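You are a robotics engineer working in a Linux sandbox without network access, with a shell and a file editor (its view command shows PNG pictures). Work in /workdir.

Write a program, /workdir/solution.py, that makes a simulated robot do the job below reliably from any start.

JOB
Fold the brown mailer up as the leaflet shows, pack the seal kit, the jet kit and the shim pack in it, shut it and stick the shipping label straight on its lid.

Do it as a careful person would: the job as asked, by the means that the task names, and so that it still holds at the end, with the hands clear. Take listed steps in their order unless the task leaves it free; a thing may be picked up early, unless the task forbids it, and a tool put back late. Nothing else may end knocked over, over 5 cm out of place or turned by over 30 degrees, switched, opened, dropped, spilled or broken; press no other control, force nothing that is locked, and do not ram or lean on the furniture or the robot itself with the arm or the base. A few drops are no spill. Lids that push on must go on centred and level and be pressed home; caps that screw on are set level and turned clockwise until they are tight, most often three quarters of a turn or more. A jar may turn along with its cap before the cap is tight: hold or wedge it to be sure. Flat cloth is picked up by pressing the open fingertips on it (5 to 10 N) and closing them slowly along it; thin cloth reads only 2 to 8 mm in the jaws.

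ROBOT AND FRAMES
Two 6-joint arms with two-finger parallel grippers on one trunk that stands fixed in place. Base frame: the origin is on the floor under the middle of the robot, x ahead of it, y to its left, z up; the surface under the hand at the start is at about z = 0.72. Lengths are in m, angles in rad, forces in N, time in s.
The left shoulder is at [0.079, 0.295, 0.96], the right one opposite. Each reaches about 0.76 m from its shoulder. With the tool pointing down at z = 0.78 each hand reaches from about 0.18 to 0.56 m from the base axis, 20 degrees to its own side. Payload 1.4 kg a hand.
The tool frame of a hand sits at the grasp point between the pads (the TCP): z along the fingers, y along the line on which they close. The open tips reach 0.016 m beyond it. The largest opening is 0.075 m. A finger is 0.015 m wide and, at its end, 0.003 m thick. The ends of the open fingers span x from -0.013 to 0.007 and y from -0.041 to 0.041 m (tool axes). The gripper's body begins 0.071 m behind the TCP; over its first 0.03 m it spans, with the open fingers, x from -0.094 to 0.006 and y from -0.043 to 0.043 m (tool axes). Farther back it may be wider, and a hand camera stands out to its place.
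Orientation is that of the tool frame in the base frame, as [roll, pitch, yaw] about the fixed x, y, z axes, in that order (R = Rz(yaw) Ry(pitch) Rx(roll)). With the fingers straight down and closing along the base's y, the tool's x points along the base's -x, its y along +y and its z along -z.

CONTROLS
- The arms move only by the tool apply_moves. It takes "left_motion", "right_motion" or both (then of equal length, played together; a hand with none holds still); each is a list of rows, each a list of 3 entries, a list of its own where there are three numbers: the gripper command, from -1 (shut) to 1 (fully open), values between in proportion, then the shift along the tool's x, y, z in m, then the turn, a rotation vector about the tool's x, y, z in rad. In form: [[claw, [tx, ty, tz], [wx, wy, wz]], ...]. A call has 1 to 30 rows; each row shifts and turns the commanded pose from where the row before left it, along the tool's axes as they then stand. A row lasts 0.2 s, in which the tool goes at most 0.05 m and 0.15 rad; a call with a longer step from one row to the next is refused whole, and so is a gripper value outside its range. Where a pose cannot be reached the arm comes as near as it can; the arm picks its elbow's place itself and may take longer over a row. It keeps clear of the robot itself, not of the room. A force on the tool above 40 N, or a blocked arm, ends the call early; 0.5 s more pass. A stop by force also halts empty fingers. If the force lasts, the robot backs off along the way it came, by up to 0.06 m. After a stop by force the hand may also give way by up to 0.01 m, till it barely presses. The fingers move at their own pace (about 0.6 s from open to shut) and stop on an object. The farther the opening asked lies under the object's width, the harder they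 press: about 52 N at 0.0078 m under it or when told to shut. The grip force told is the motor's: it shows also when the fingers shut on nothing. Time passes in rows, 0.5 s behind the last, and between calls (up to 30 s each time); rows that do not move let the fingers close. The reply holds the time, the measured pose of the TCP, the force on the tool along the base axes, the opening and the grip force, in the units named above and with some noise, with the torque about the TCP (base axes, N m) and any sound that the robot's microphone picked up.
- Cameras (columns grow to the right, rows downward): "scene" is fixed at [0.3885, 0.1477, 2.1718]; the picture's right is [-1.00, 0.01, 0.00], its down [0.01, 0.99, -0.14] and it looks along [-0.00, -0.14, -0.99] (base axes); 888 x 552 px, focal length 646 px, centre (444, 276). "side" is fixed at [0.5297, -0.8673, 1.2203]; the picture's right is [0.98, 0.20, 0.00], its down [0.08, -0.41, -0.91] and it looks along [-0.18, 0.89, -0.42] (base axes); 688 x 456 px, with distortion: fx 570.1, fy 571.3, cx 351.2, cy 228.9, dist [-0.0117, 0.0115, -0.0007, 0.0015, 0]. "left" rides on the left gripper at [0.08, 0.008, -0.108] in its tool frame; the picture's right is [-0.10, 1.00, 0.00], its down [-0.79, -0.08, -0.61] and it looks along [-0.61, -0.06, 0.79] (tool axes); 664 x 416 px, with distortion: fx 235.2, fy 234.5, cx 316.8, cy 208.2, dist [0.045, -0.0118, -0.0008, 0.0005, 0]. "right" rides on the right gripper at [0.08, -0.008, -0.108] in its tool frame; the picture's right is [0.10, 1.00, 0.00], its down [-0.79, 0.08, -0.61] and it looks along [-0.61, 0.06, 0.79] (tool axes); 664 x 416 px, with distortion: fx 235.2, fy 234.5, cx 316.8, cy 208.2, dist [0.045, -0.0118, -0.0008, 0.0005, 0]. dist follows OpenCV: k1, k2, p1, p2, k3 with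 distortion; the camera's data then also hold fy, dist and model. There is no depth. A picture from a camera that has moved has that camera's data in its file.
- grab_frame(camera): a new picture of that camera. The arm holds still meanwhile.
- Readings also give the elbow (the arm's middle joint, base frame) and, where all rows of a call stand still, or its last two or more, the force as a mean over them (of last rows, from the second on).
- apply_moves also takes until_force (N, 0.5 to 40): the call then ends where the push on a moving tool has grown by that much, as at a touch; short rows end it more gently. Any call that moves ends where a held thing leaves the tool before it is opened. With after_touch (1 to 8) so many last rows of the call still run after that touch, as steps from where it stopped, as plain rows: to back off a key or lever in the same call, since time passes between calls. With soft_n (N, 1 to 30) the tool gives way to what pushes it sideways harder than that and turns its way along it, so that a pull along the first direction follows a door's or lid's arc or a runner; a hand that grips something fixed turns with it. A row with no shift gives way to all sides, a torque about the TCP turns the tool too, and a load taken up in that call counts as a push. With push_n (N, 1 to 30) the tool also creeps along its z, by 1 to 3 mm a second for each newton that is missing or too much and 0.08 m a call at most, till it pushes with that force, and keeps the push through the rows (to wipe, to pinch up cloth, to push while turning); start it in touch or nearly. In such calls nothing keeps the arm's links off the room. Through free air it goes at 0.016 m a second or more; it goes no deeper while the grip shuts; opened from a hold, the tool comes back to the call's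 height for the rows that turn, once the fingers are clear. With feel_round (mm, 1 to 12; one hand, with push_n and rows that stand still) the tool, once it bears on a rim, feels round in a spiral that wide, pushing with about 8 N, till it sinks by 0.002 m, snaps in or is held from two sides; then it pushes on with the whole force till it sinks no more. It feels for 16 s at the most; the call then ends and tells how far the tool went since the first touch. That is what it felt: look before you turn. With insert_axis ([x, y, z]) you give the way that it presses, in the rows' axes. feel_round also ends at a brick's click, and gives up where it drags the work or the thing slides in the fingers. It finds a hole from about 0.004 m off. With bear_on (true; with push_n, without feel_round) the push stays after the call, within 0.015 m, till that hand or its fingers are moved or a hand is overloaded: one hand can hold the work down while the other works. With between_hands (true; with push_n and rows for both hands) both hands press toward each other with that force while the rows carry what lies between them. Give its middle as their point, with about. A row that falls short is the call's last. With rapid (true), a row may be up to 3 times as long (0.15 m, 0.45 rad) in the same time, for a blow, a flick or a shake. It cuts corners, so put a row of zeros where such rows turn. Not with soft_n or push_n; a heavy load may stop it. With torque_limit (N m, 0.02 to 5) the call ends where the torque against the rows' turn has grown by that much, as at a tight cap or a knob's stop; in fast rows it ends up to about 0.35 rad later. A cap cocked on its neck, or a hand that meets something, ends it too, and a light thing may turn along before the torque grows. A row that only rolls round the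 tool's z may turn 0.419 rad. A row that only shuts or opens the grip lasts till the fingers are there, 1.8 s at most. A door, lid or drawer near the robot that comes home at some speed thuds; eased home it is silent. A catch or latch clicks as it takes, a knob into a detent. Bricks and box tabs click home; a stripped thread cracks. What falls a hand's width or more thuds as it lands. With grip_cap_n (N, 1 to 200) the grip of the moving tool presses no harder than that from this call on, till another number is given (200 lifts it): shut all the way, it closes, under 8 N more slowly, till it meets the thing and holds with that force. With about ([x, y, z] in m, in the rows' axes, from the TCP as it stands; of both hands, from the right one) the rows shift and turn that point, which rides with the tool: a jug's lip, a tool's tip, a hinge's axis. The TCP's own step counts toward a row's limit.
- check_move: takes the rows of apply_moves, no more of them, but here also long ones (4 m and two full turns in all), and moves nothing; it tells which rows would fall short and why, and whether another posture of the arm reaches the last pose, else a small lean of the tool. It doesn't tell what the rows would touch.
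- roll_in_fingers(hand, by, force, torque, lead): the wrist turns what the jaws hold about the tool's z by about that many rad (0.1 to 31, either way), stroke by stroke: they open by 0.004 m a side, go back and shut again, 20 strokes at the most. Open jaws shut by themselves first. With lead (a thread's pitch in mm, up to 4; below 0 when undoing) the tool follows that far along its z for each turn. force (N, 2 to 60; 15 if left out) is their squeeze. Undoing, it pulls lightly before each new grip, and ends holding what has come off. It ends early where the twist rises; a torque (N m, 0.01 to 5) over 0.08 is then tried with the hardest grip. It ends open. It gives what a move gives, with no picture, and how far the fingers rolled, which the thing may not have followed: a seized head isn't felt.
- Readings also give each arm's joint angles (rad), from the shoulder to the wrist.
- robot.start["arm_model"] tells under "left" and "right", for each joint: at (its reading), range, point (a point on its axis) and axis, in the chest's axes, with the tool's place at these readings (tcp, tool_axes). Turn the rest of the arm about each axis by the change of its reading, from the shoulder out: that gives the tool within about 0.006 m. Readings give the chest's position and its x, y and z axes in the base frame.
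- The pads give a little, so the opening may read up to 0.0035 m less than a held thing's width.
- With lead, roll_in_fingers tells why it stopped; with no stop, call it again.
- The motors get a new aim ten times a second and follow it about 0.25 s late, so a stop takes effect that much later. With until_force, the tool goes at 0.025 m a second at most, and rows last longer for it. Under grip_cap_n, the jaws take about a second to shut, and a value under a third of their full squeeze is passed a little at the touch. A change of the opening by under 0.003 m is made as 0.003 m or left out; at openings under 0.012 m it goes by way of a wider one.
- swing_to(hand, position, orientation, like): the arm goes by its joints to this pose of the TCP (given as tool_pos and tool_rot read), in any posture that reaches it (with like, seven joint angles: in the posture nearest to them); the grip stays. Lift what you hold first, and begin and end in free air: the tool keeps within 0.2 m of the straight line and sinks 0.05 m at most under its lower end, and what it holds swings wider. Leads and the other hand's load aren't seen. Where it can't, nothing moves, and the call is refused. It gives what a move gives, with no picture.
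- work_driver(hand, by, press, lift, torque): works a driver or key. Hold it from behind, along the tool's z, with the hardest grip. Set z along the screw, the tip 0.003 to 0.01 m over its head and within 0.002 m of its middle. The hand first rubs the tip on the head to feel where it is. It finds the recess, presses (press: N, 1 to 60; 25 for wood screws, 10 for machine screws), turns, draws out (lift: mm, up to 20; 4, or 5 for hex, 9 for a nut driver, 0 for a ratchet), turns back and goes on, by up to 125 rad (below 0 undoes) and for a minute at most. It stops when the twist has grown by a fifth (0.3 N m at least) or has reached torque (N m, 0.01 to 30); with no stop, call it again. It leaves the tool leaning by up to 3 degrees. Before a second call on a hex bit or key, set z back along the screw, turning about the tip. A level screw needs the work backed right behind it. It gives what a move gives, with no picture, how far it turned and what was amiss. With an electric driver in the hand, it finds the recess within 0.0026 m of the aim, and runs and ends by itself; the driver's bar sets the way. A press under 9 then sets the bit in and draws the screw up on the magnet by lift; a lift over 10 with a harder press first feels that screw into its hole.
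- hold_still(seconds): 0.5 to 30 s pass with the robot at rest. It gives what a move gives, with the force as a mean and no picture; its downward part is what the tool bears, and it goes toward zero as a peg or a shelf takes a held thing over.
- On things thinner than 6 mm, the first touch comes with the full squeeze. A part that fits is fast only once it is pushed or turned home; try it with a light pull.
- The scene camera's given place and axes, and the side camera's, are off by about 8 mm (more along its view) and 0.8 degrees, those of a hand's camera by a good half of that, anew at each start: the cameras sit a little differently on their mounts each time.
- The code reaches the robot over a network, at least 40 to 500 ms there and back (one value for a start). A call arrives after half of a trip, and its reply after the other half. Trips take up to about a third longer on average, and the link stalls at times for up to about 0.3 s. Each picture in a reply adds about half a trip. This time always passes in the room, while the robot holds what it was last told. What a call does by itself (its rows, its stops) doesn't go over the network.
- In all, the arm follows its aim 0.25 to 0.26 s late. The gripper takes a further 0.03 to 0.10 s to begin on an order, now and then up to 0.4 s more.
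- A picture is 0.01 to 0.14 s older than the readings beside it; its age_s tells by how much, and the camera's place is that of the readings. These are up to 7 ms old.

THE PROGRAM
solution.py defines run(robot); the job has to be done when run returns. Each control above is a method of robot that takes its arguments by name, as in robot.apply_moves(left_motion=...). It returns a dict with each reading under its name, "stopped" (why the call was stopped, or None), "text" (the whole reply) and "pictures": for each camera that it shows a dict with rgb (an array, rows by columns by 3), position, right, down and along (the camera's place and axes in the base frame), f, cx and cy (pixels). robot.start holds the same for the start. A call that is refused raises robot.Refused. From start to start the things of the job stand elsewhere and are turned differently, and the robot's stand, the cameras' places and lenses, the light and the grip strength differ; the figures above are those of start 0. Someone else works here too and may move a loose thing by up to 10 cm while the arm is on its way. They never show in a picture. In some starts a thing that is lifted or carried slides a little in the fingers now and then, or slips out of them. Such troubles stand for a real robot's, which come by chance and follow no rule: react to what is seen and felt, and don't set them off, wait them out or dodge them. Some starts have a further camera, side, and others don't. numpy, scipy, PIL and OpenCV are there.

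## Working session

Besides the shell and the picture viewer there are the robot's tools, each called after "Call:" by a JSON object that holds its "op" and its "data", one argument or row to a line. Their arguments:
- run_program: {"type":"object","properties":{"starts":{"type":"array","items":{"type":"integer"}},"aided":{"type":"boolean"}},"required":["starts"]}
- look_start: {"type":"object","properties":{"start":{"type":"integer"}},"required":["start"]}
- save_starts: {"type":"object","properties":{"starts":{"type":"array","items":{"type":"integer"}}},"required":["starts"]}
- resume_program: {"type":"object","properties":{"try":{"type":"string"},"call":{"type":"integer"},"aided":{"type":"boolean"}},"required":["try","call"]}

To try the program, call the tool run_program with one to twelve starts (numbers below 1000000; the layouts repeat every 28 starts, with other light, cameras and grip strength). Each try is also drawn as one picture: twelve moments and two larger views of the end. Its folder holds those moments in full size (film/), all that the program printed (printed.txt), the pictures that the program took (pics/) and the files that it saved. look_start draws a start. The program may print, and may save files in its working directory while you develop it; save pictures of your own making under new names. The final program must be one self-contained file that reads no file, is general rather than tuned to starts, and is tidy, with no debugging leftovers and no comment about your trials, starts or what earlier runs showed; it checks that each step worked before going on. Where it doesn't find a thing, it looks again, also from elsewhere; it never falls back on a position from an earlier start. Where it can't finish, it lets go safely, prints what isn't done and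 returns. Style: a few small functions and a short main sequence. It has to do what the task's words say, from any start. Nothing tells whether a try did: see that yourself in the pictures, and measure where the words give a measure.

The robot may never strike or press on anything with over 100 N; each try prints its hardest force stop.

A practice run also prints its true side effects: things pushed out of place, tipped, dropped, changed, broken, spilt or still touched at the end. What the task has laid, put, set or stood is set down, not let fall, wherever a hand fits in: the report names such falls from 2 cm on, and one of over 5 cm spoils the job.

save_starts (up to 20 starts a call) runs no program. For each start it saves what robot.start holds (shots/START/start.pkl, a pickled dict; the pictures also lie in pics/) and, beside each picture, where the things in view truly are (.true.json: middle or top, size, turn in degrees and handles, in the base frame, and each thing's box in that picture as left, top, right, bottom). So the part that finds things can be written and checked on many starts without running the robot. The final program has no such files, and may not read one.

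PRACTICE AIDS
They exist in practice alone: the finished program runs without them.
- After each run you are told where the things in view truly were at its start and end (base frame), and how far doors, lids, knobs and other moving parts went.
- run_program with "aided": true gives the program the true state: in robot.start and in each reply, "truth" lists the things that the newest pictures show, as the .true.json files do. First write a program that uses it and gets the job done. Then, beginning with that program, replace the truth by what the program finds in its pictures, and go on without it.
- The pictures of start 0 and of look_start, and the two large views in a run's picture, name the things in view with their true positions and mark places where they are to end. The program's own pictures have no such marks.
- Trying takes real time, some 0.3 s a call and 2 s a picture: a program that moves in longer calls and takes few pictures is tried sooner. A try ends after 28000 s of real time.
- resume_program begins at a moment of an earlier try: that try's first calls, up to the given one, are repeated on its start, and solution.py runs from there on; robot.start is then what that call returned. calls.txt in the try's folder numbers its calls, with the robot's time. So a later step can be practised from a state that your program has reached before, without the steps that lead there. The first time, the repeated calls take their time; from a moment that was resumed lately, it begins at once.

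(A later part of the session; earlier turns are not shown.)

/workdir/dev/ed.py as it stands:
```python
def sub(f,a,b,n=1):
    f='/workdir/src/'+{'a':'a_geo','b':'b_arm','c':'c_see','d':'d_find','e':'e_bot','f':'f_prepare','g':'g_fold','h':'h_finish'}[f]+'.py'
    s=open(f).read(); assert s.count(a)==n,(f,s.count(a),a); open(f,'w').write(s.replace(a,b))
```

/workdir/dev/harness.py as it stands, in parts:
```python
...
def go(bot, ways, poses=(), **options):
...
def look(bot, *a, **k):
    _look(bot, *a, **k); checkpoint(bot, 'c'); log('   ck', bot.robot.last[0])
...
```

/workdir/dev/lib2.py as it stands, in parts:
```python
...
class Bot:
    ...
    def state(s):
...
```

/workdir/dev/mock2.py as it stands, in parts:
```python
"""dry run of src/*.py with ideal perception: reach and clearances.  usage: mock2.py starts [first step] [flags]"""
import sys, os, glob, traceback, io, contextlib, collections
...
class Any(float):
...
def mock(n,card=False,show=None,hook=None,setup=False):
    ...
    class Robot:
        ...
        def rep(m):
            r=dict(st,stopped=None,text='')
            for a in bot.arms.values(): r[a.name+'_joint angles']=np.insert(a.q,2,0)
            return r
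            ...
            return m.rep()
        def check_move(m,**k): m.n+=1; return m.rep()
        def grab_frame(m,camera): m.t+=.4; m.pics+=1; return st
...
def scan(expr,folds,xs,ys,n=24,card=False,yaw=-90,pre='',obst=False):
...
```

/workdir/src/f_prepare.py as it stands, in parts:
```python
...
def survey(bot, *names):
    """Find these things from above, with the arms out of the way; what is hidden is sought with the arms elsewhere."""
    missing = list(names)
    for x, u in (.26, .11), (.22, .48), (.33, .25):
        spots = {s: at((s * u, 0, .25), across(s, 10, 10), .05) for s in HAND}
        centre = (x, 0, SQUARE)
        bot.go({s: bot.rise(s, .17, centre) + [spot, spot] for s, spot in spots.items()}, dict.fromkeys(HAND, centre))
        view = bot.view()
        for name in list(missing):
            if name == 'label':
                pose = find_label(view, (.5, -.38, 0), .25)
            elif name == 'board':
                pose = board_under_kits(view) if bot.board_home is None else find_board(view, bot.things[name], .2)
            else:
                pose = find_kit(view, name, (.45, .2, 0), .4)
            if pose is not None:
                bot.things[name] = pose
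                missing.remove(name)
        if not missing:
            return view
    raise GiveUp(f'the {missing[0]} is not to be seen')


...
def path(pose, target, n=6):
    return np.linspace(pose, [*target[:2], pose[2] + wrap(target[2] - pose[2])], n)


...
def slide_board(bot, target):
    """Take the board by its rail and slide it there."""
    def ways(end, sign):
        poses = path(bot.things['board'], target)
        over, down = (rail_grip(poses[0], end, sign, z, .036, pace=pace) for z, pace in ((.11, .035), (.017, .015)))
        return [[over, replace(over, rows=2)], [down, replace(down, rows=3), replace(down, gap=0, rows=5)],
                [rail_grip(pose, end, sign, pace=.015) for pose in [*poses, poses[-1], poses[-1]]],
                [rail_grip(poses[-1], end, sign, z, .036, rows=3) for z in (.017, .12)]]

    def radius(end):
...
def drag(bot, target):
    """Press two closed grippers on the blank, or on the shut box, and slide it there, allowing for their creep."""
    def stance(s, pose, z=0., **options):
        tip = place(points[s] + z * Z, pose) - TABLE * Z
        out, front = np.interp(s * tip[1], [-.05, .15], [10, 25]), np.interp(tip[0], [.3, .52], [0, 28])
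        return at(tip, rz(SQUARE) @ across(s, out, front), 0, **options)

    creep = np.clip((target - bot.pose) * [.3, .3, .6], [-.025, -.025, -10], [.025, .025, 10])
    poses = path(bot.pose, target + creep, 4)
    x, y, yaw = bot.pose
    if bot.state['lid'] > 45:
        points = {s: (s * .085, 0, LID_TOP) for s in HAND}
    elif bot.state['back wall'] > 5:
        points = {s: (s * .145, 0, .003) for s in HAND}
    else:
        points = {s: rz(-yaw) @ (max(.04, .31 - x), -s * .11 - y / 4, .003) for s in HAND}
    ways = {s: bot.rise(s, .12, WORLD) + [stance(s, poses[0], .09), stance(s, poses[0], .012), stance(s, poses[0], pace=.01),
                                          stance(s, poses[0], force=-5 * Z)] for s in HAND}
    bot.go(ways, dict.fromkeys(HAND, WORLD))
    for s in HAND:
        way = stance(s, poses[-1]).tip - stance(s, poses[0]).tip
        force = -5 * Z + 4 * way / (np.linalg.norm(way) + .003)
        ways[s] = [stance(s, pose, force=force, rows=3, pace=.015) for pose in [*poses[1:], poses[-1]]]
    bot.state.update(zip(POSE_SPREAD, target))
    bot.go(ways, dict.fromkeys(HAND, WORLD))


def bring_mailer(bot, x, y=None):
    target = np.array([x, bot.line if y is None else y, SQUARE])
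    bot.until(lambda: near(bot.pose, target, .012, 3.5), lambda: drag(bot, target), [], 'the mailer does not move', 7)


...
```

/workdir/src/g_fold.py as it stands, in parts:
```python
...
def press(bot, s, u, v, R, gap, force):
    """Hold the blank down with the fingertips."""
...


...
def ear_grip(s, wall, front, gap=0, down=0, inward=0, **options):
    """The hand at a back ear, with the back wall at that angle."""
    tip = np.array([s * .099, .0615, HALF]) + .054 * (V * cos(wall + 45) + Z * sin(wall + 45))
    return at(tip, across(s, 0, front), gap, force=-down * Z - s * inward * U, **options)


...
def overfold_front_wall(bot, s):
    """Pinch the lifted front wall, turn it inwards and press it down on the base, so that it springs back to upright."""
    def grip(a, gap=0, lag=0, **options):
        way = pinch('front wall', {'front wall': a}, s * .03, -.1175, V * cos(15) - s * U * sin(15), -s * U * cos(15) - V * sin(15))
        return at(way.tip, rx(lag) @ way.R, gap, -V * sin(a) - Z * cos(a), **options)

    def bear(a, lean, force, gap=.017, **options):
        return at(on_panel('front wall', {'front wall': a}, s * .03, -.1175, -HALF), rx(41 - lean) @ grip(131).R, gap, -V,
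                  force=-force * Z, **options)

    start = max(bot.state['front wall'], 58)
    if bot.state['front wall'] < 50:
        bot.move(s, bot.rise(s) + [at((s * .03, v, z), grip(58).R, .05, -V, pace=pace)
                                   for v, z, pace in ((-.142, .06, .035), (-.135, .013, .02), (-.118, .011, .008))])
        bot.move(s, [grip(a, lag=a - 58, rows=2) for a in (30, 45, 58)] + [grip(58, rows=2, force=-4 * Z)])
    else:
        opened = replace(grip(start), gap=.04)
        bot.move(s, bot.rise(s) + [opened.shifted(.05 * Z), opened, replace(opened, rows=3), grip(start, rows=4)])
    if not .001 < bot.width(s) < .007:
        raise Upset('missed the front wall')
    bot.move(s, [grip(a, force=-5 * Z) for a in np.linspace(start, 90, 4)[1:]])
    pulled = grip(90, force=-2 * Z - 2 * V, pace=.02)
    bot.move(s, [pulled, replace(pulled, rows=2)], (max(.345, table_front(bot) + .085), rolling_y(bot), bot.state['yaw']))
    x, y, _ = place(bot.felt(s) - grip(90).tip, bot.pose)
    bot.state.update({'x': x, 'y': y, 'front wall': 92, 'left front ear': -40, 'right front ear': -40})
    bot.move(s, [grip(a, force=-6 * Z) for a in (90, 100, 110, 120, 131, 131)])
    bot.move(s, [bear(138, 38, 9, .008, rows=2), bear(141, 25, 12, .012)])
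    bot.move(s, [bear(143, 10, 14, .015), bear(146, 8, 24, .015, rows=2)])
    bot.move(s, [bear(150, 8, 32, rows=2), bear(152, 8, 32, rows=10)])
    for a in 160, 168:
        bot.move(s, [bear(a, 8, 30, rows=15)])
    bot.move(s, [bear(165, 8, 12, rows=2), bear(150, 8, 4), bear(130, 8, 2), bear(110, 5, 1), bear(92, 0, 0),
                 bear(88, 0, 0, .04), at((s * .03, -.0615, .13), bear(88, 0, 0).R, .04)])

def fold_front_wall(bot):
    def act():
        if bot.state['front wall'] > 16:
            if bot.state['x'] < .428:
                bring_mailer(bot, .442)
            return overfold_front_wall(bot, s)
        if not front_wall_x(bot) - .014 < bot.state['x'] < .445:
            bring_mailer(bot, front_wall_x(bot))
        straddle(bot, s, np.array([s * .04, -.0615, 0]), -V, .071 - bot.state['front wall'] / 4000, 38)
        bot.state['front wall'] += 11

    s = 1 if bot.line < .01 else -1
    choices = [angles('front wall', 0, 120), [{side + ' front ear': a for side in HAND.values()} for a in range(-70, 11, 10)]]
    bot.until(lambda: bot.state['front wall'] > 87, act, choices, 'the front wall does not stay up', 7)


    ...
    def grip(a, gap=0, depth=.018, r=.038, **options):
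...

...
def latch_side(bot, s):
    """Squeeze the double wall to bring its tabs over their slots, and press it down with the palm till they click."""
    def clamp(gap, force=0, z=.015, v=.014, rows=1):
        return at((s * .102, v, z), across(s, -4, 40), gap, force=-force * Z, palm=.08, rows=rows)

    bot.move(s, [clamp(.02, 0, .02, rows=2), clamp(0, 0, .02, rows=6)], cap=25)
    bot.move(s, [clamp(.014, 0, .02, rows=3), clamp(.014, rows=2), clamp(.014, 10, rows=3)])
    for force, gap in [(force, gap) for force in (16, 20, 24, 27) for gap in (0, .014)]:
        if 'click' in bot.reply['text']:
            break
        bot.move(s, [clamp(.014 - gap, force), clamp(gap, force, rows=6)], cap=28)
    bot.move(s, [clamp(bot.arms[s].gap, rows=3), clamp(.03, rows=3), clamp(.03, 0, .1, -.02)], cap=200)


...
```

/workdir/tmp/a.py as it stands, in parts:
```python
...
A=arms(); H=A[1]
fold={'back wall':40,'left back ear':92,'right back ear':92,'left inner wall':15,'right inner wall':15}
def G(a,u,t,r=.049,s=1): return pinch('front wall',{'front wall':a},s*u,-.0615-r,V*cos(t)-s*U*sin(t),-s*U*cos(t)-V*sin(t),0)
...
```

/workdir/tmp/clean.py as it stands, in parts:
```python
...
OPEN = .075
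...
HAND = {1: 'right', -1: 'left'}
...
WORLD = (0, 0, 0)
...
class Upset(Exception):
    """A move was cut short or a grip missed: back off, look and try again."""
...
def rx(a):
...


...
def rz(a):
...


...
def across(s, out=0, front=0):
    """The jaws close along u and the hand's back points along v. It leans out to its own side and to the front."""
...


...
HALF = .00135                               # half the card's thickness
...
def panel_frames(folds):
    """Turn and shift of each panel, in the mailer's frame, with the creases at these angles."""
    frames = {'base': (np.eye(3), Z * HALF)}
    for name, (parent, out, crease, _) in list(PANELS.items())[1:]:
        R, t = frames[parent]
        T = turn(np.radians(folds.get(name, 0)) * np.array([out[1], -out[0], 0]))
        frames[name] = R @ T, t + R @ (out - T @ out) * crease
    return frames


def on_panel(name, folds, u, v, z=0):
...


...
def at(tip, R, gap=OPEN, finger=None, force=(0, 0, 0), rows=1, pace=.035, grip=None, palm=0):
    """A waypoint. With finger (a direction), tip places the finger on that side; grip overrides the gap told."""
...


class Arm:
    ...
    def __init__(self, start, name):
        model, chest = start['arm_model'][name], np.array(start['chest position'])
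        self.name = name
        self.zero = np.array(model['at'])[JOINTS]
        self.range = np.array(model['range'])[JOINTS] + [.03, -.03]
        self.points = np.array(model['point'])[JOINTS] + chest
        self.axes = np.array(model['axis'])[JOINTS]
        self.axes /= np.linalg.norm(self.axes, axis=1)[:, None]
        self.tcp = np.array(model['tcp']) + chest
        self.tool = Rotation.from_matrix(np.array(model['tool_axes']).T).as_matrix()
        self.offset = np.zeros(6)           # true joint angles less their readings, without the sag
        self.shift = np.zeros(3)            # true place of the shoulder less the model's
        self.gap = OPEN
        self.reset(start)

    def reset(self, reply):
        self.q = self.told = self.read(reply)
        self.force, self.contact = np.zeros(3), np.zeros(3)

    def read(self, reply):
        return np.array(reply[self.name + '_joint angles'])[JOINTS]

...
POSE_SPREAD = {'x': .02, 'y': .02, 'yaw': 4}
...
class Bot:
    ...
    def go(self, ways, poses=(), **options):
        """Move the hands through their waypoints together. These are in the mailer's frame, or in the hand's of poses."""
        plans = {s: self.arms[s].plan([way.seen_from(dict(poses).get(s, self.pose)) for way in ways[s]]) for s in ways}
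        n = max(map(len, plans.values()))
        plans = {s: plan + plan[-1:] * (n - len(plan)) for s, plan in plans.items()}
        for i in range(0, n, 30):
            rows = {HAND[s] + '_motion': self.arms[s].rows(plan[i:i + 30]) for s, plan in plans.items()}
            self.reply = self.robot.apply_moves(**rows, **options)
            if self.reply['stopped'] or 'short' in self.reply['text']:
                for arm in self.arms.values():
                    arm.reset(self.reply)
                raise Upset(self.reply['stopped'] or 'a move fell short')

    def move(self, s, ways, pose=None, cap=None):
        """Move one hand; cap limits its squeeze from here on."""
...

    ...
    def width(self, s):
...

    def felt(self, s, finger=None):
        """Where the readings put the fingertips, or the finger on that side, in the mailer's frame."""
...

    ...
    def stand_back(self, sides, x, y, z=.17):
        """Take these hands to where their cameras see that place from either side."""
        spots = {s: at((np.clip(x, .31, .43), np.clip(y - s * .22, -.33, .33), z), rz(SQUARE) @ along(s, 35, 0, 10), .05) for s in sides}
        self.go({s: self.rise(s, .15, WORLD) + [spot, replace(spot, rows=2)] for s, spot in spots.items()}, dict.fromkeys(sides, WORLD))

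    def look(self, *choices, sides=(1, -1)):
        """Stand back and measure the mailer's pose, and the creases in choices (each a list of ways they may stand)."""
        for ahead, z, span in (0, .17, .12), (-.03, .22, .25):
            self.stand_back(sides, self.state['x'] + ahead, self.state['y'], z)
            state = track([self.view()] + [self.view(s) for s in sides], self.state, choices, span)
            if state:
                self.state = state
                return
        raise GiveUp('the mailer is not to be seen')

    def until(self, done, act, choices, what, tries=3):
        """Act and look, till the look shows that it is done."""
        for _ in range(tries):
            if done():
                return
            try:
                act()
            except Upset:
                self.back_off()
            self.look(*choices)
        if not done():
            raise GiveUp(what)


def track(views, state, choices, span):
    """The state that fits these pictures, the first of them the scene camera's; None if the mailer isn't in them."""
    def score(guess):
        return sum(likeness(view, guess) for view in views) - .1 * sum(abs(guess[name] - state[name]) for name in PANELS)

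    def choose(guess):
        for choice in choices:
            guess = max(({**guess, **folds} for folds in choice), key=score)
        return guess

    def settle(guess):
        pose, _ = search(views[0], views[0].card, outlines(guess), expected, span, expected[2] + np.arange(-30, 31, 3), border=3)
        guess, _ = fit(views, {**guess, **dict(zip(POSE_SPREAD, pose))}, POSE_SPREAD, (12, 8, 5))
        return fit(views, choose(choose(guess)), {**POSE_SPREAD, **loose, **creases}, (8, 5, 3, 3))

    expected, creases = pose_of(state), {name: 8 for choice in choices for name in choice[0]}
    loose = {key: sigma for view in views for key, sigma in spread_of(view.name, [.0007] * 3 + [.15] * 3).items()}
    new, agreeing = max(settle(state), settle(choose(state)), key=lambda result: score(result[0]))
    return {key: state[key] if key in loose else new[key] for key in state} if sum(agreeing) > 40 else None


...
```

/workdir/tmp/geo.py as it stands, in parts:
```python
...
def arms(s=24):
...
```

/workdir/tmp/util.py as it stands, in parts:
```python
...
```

```bash
cd /workdir/dev; python - <<'E'
from ed import sub
# resync
sub('b',"""        self.gap = OPEN
        self.reset(start)

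    def reset(self, reply):
        self.q = self.told = self.read(reply)
""","""        self.gap = OPEN
        self.reset(start, True)

    def reset(self, reply, sure):
        \"\"\"Take the readings for the command; after a stop that is only roughly right.\"\"\"
        self.q = self.told = self.read(reply)
        self.sure = sure
""")
sub('e',"arm.reset(self.reply)\n","arm.reset(self.reply, False)\n")
sub('e',"""dict.fromkeys(sides, WORLD))

""","""dict.fromkeys(sides, WORLD))
        self.resume(sides)

    def resume(self, sides):
        \"\"\"After a stop, tell hands that are in free air to stay just where they are, so that their command is known again.\"\"\"
        for arm in (self.arms[s] for s in sides if not self.arms[s].sure):
            position, orientation, joints = (self.reply[f'{arm.name}_{key}'] for key in ('tool_pos', 'tool_rot', 'joint angles'))
            arm.reset(self.reply, True)
            self.reply = self.robot.swing_to(hand=arm.name, position=position, orientation=orientation, like=joints)

""")
sub('f',"""        view = bot.view()
        for name""","""        bot.resume(HAND)
        view = bot.view()
        for name""")
# tipped blank
sub('a',"""    frames = {'base': (np.eye(3), Z * HALF)}
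""","""    rocked = rx(-folds.get('base', 0))      # the blank may have rocked back onto its lid
    frames = {'base': (rocked, Z * HALF + (V - rocked @ V) * .0615)}
""")
sub('e',"""    new, agreeing = max(settle(state), settle(choose(state)), key=lambda result: score(result[0]))
""","""    guesses = [{**state, 'base': 0}, choose({**state, 'base': 0})]
    if 20 < guesses[1]['back wall'] < 60:
        guesses.append({**guesses[1], 'base': guesses[1]['back wall']})
    new, agreeing = max(map(settle, guesses), key=lambda result: score(result[0]))
""")
sub('e',"""            self.look(*choices)
        if not done():""","""            self.look(*choices)
            if self.state['base']:
                self.move(1, [at((.165, .02, z), across(1, 10, 10), 0, pace=pace) for z, pace in ((.12, .035), (.004, .008), (.12, .02))])
                self.look(*choices)
        if not done():""")
# front wall
s=open('/workdir/src/g_fold.py').read()
i=s.index("    def bear(a, lean, force, gap=.017"); j=s.index("    start = max(bot.state['front wall'], 58)")
s=s[:i]+'''    def bear(a, lean, force, back=0, gap=.032, **options):
        return at(on_panel('front wall', {'front wall': a}, s * .03, -.1175, -HALF), rx(41 - lean) @ grip(131).R, gap, -V,
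                  force=-force * Z + back * V, **options)

'''+s[j:]
i=s.index("    bot.state.update({'x': x, 'y': y, 'front wall': 92"); j=s.index("def fold_front_wall")
s=s[:i]+'''    bot.state.update({'x': x, 'y': y, 'front wall': 129})
    bot.move(s, [grip(a, force=-6 * Z) for a in (90, 100, 110, 120, 131, 131)])
    bot.look(sides=(-s,))
    press(bot, -s, -s * .117, .036, across(-s, 0, 18), OPEN, 20)
    bot.state.update({'front wall': 92, 'left front ear': -40, 'right front ear': -40})
    bot.move(s, [bear(131, 41, 6, 3.5, 0, rows=2), bear(133, 41, 6, 4, .01, rows=2), bear(136, 38, 7, 4.5, .02, rows=2)])
    bot.move(s, [bear(139, 28, 9, 4.5), bear(141, 10, 14, 5)])
    bot.move(s, [bear(146, 8, 24, 5, rows=2), bear(150, 8, 32, 4, rows=2), bear(152, 8, 32, 3, rows=10)])
    for a in 160, 168:
        bot.move(s, [bear(a, 8, 30, 2, rows=15)])
    bot.move(s, [bear(165, 8, 12, 1, rows=2), bear(150, 8, 4, 1), bear(130, 8, 2, 1), bear(110, 5, 1, 1), bear(92, 0, 0),
                 bear(84, 0, 0, 0, .05), at((s * .03, -.0615, .13), bear(88, 0, 0).R, .05)])


'''+s[j:]
open('/workdir/src/g_fold.py','w').write(s)
sub('g',"""rows=6)], cap=25)
""","""rows=6)], cap=25)
    if bot.width(s) > .02:
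        raise Upset('the inner wall did not go in')
""")
# drag
s=open('/workdir/src/f_prepare.py').read()
s=s.replace('''and slide it there, allowing for their creep."""''','''and slide it there."""''')
s=s.replace('''    creep = np.clip((target - bot.pose) * [.3, .3, .6], [-.025, -.025, -10], [.025, .025, 10])
    poses = path(bot.pose, target + creep, 4)
''','''    poses = path(bot.pose, target, 4)
''')
i=s.index("stance(s, poses[0], force=-5 * Z)]"); j=s.index("def bring_mailer")
s=s[:i]+'''stance(s, poses[0], force=-10 * Z)] for s in HAND}
    bot.go(ways, dict.fromkeys(HAND, WORLD))
    bot.state.update(zip(POSE_SPREAD, poses[-1]))
    pulls, poses = dict.fromkeys(HAND, 0), [*poses[1:], poses[-1]]
    for _ in range(4):
        lags = {s: rz(target[2]) @ (rz(target[2] - yaw) @ 0 if False else (points[s] - bot.felt(s)) * [1, 1, 0]) for s in HAND}
        lags = {s: lag * (np.linalg.norm(lag) > .004) for s, lag in lags.items()}
        if not np.any(list(lags.values())):
            break
        pulls = {s: .8 * pulls[s] + 4 * lag / (np.linalg.norm(lag) + .006) for s, lag in lags.items()}
        bot.go({s: [stance(s, pose, force=pulls[s] - 10 * Z, rows=3, pace=.015) for pose in poses] for s in HAND},
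               dict.fromkeys(HAND, WORLD))
        poses = poses[-1:]


'''.replace("(rz(target[2] - yaw) @ 0 if False else (points[s] - bot.felt(s)) * [1, 1, 0])","(points[s] - bot.felt(s)) * [1, 1, 0]")+s[j:]
open('/workdir/src/f_prepare.py','w').write(s)
E
sed -n '/^def drag/,/^def bring_mailer/p' ../src/f_prepare.py | tail -22
python - <<'E'
s=open('mock2.py').read()
s=s.replace("        def check_move(m","        def swing_to(m,**k): return m.rep()\n        def check_move(m")
open('mock2.py','w').write(s)
from mock2 import *
F={'back wall':38,'left back ear':90,'right back ear':90,'left inner wall':23,'right inner wall':23,'front wall':20}
scan("overfold_front_wall(bot, 1 if bot.line<.01 else -1)",F,[.43],[-.04,0,.02,.05,.09],card=True)
E
grep -A3 "^33 " ../runs/075_start23/log.txt | cut -c1-200 | head -5
```

```text
        points = {s: (s * .085, 0, LID_TOP) for s in HAND}
    elif bot.state['back wall'] > 5:
        points = {s: (s * .145, 0, .003) for s in HAND}
    else:
        points = {s: rz(-yaw) @ (max(.04, .31 - x), -s * .11 - y / 4, .003) for s in HAND}
    ways = {s: bot.rise(s, .12, WORLD) + [stance(s, poses[0], .09), stance(s, poses[0], .012), stance(s, poses[0], pace=.01),
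                                          stance(s, poses[0], force=-10 * Z)] for s in HAND}
    bot.go(ways, dict.fromkeys(HAND, WORLD))
    bot.state.update(zip(POSE_SPREAD, poses[-1]))
    pulls, poses = dict.fromkeys(HAND, 0), [*poses[1:], poses[-1]]
    for _ in range(4):
        lags = {s: rz(target[2]) @ (points[s] - bot.felt(s)) * [1, 1, 0] for s in HAND}
        lags = {s: lag * (np.linalg.norm(lag) > .004) for s, lag in lags.items()}
        if not np.any(list(lags.values())):
            break
        pulls = {s: .8 * pulls[s] + 4 * lag / (np.linalg.norm(lag) + .006) for s, lag in lags.items()}
        bot.go({s: [stance(s, pose, force=pulls[s] - 10 * Z, rows=3, pace=.015) for pose in poses] for s in HAND},
               dict.fromkeys(HAND, WORLD))
        poses = poses[-1:]


def bring_mailer(bot, x, y=None):
0.43 -0.04  g163 fw -1 1 tip 14/15; g176 fw -1 1 tip 8/10
0.43 0  g163 fw -1 1 tip 14/15; g176 fw -1 1 tip 8/10
0.43 0.02  g163 slab 32 -1 11/15 8; g163 fw -1 -1 tip 14/15; g176 fw -1 -1 tip 8/10; g185 arms 11 3/10 8 5
0.43 0.05  g163 slab 30 -1 11/15 8; g163 fw -1 -1 tip 14/15; g176 fw -1 -1 tip 8/10; g185 arms 11 3/10 8 5
0.43 0.09  g163 slab 27 -1 11/15 8; g163 fw -1 -1 tip 14/15; g165 slab 31 -1 1/8 8; g176 fw -1 -1 tip 8/10; g181 arms 12 4/5 8 5; g185 arms 9 2/10 8 5
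33 !! bring_mailer/drag:871 None | left hand out of reach, approached as far as the arm can: row 10 (row 10: the arm would meet the robot's body; short by 0.004 m and 0.0 rad)
   raise a move fell short bring_mailer/drag:871
33 UPSET bring_mailer/drag:871 a move fell short M25,-27,2/-20
34 51s bring_mailer/back_off:637 R 21,84,28 e-4,-2,-10 F3,-3,1 w25 M25,-27,2/-20
35 53s bring_mailer/back_off:638 R 26,85,159 e1,-0,-11 F1,-4,-2 w25 M25,-28,2/-20
```

```bash
cd /workdir; wc -l src/*.py; cat src/a_geo.py src/b_arm.py
```

```text
  171 src/a_geo.py
  130 src/b_arm.py
  163 src/c_see.py
   90 src/d_find.py
  172 src/e_bot.py
  178 src/f_prepare.py
  351 src/g_fold.py
  263 src/h_finish.py
 1518 total
"""Fold a mailer from its flat blank, pack three kits in it, shut it and label it.

Places on the mailer are given in its own frame: u to the right, v to the back (the lid's side),
z up from the table. A side s is +1 (right) or -1 (left). Angles are in degrees.
"""
from dataclasses import dataclass, replace

import cv2
import numpy as np
from scipy.spatial.transform import Rotation

TABLE = .72
TIP = .016                                  # the fingertips lie this far beyond the TCP
OPEN = .075
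STIFFNESS = np.array([80, 80, 80, 10, 10, 10.])   # of the joints, N m / rad
SAG = np.radians([0, .068, .09, .26, .65, 0])     # of the links, which the motors do not read, rad / N m
WEIGHTS = np.array([14.4, 9.6, 4.6, 3.9, 6.9])    # of the links from the upper arm out, N
JOINTS = [0, 1, 3, 4, 5, 6]                 # the readings that belong to real joints
HAND = {1: 'right', -1: 'left'}
U, V, Z = np.eye(3)
DOWN = np.diag([-1., 1, -1])
WORLD = (0, 0, 0)
SQUARE = -90                                # the mailer's yaw when its front faces the robot


class GiveUp(Exception):
    """A step cannot be done."""


class Upset(Exception):
    """A move was cut short or a grip missed: back off, look and try again."""


# ---------------------------------------------------------------- geometry

def sin(a):
    return np.sin(np.radians(a))


def cos(a):
    return np.cos(np.radians(a))


def wrap(a, period=360):
    return (a + period / 2) % period - period / 2


def turn(vector):
    return cv2.Rodrigues(np.array(vector, float))[0]


def turn_vector(R):
    return Rotation.from_matrix(R).as_rotvec()


def rx(a):
    return turn(U * np.radians(a))


def ry(a):
    return turn(V * np.radians(a))


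def rz(a):
    return turn(Z * np.radians(a))


def frame(pose):
    """Origin and axes of a pose (x, y, yaw) on the table."""
    return np.array([pose[0], pose[1], TABLE]), rz(pose[2])


def place(points, pose):
    origin, axes = frame(pose)
    return origin + np.asarray(points) @ axes.T


def rectangle(u0, u1, v0, v1, z=0.):
    return np.array([(u0, v0, z), (u1, v0, z), (u1, v1, z), (u0, v1, z)])


def shoulder(s):
    return np.array([.06, -s * .3])


def across(s, out=0, front=0):
    """The jaws close along u and the hand's back points along v. It leans out to its own side and to the front."""
    return ry(s * out) @ rx(front) @ rz(90) @ DOWN


def along(s, out=0, front=0, yaw=0):
    """The jaws close along v and the hand's back points to the middle, less yaw."""
    return rx(front) @ ry(s * out) @ rz(90 + s * (90 - yaw)) @ DOWN


def heading(direction, lean, tilt=0):
    """The hand's back and its fingers' lean point in that direction; tilt leans it to the right of that."""
    return rz(direction - 90) @ across(1, tilt, lean)


def level(pitch):
    """The fingers point along x, this far below the level, one above the other."""
    return ry(pitch - 90) @ rz(90) @ DOWN


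# ---------------------------------------------------------------- the blank

def make_panels():
    """name: (parent, direction across the crease, place of the crease, outline on the flat blank)"""
    def whole(half):
        return half + [(-u, v) for u, v in half[::-1]]
    panels = {
        'base': (None, U, 0, whole([(.1035, -.0615), (.1035, .0615)])),
        'front wall': ('base', -V, .0615, whole([(.1, -.1325), (.1, -.0615)])),
        'back wall': ('base', V, .0615, whole([(.1, .0615), (.1, .1326)])),
        'lid': ('back wall', V, .1326, whole([(.0915, .1326), (.0915, .2515)])),
        'tuck': ('lid', V, .2515,
                 whole([(.0873, .2515), (.0873, .298), (.085, .307), (.079, .3135), (.069, .316)]))}
    ear = [(.1, .0645), (.158, .0645), (.158, .116), (.134, .13), (.1, .13)]
    inner = [(.2505, .0195), (.2535, .022), (.2535, .043), (.2505, .0455), (.2505, .056), (.181, .0595)]
    wing = [(.0915, .1345), (.11, .1405), (.125, .15), (.141, .167), (.154, .187), (.154, .223), (.0915, .2435)]
    for s, side in HAND.items():
        for name, parent, crease, outline in [
                ('front ear', 'front wall', .1, [(u, -v) for u, v in ear[::-1]]),
                ('back ear', 'back wall', .1, ear),
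                ('outer wall', 'base', .1035, rectangle(.1035, .1743, -.0625, .0625)[:, :2]),
                ('wall top', side + ' outer wall', .1743, rectangle(.1743, .181, -.0595, .0595)[:, :2]),
                ('inner wall', side + ' wall top', .181, [(u, -v) for u, v in inner[::-1]] + inner),
                ('wing', 'lid', .0915, wing)]:
            panels[f'{side} {name}'] = (parent, s * U, crease, [(s * u, v) for u, v in outline][::s])
    return {name: (*p[:3], np.array([(u, v, 0) for u, v in p[3]])) for name, p in panels.items()}


PANELS = make_panels()
HALF = .00135                               # half the card's thickness
LID_TOP = .0725


def panel_frames(folds):
    """Turn and shift of each panel, in the mailer's frame, with the creases at these angles."""
    rocked = rx(-folds.get('base', 0))      # the blank may have rocked back onto its lid
    frames = {'base': (rocked, Z * HALF + (V - rocked @ V) * .0615)}
    for name, (parent, out, crease, _) in list(PANELS.items())[1:]:
        R, t = frames[parent]
        T = turn(np.radians(folds.get(name, 0)) * np.array([out[1], -out[0], 0]))
        frames[name] = R @ T, t + R @ (out - T @ out) * crease
    return frames


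def on_panel(name, folds, u, v, z=0):
    R, t = panel_frames(folds)[name]
    return t + R @ [u, v, z]


def outlines(folds):
    return [t + PANELS[name][3] @ R.T for name, (R, t) in panel_frames(folds).items()]


def make_rim():
    """Points along the panels' edges: panel number, place, direction."""
    rim = []
    for i, (*_, outline) in enumerate(PANELS.values()):
        for a, b in zip(outline, np.roll(outline, -1, 0)):
            length = np.linalg.norm(b - a)
            rim += [(i, a + (b - a) * d / length, (b - a) / length) for d in np.arange(.004, length - .003, .006)]
    return [np.array(column) for column in zip(*rim)]


RIM_PANEL, RIM_POINT, RIM_WAY = make_rim()


# ---------------------------------------------------------------- arms

@dataclass
class Way:
    """A waypoint of the fingertips, and the force with which the tool is to push there."""
    tip: np.ndarray
    R: np.ndarray
    gap: float
    force: np.ndarray
    contact: np.ndarray     # where that force acts: from the fingertips, in the tool's axes
    rows: int               # the least number of rows on the way there
    pace: float             # the longest step of a row

    def seen_from(self, pose):
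        origin, axes = frame(pose)
        return replace(self, tip=origin + axes @ self.tip, R=axes @ self.R, force=axes @ self.force)

    def shifted(self, shift, **changes):
        return replace(self, tip=self.tip + shift, **changes)


def at(tip, R, gap=OPEN, finger=None, force=(0, 0, 0), rows=1, pace=.035, grip=None, palm=0):
    """A waypoint. With finger (a direction), tip places the finger on that side; grip overrides the gap told."""
    y = 0 if finger is None else np.sign(R[:, 1] @ finger) * gap / 2
    return Way(np.array(tip, float) - R[:, 1] * y, R, gap if grip is None else grip, np.array(force, float),
               np.array([0, y, -palm]), rows, pace)


class Arm:
    """Kinematics of one arm, and what it was last told."""

    def __init__(self, start, name):
        model, chest = start['arm_model'][name], np.array(start['chest position'])
        self.name = name
        self.zero = np.array(model['at'])[JOINTS]
        self.range = np.array(model['range'])[JOINTS] + [.03, -.03]
        self.points = np.array(model['point'])[JOINTS] + chest
        self.axes = np.array(model['axis'])[JOINTS]
        self.axes /= np.linalg.norm(self.axes, axis=1)[:, None]
        self.tcp = np.array(model['tcp']) + chest
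        self.tool = Rotation.from_matrix(np.array(model['tool_axes']).T).as_matrix()
        self.offset = np.zeros(6)           # true joint angles less their readings, without the sag
        self.shift = np.zeros(3)            # true place of the shoulder less the model's
        self.gap = OPEN
        self.reset(start, True)

    def reset(self, reply, sure):
        """Take the readings for the command; after a stop that is only roughly right."""
        self.q = self.told = self.read(reply)
        self.sure = sure
        self.force, self.contact = np.zeros(3), np.zeros(3)

    def read(self, reply):
        return np.array(reply[self.name + '_joint angles'])[JOINTS]

    def chain(self, q):
        """The TCP, the tool's axes, and a point and the axis of each joint."""
        R, t, points, axes = np.eye(3), np.zeros(3), [], []
        for point, axis, angle in zip(self.points, self.axes, q - self.zero):
            points.append(R @ point + t)
            axes.append(R @ axis)
            T = turn(axis * angle)
            t, R = t + R @ (point - T @ point), R @ T
        return R @ self.tcp + t, R @ self.tool, np.array(points), np.array(axes)

    def sag(self, q):
        p, R, points, axes = self.chain(q)
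        middles = np.vstack([(points[1:4] + points[2:5]) / 2, points[5], p + R @ [-.03, 0, -.09]])
        levers = np.einsum('jki,ji->jk', middles - points[:, None], np.cross(-Z, axes))
        return SAG * (np.triu(levers, -1) @ WEIGHTS)

    def tip(self, q):
        """Where the point between the fingertips truly is at these readings, and the tool's axes."""
        p, R = self.chain(q + self.offset + self.sag(q))[:2]
        return p + self.shift + R[:, 2] * TIP, R

    def solve(self, tip, R, q):
        """The readings near q that put the fingertips at this pose; None if it is out of reach."""
        for i in range(40):
            if i % 4 == 0:
                bend = self.offset + self.sag(q)
            p, R0, points, axes = self.chain(q + bend)
            error = np.r_[tip - R[:, 2] * TIP - self.shift - p, .3 * turn_vector(R @ R0.T)]
            if np.linalg.norm(error) < 1e-4:
                break
            J = np.vstack([np.cross(axes, p - points).T, .3 * axes.T])
            step = J.T @ np.linalg.solve(J @ J.T + 1e-4 * np.eye(6), error)
            q = np.clip(q + step * min(1, .4 / np.abs(step).max()), *self.range.T)
        return q if np.linalg.norm(error) < .004 else None

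    def loaded(self, q, force, contact):
        """The command that makes the soft joints, standing at q, push with this force at that point of the tool."""
        p, R, points, axes = self.chain(q + self.offset)
        return q + np.cross(axes, p + R @ (contact + TIP * Z) - points) @ force / STIFFNESS

    def plan(self, ways):
        """Rows of (posture, command, gap, force, contact) that lead through these waypoints."""
        q, told, force, contact, plan = self.q, self.told, self.force, self.contact, []
        tip, R = self.tip(q)
        for way in ways:
            twist = turn_vector(R.T @ way.R)
            n = int(np.ceil(max(way.rows, np.linalg.norm(way.tip - tip) / way.pace, np.linalg.norm(twist) / .13,
                                np.linalg.norm((way.force - force) * [1, 1, .4]) / 4)))
            for share in np.arange(1, n + 1) / n:
                q = self.solve(tip + (way.tip - tip) * share, R @ turn(twist * share), q)
                if q is None:
                    raise Upset(f'the {self.name} hand cannot reach')
                load = force + (way.force - force) * share, contact + (way.contact - contact) * share
                command = self.loaded(q, *load)
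                shift, spin = self.step(told, command)
                m = int(max(np.linalg.norm(shift) / .046, np.linalg.norm(spin) / .14)) + 1
                plan += [(q, told + (command - told) * j / m, way.gap, *load) for j in range(1, m + 1)]
                told = command
            tip, R, force, contact = way.tip, way.R, way.force, way.contact
        return plan

    def step(self, q0, q1):
        (p0, R0), (p1, R1) = self.chain(q0)[:2], self.chain(q1)[:2]
        return R0.T @ (p1 - p0), turn_vector(R0.T @ R1)

    def rows(self, plan):
        """The plan as rows for apply_moves; from here on the arm counts as told so."""
        rows = []
        for row in plan:
            shift, spin = self.step(self.told, row[1])
            self.q, self.told, self.gap, self.force, self.contact = row
            rows.append([float(2 * self.gap / OPEN - 1), shift.tolist(), spin.tolist()])
        return rows
```

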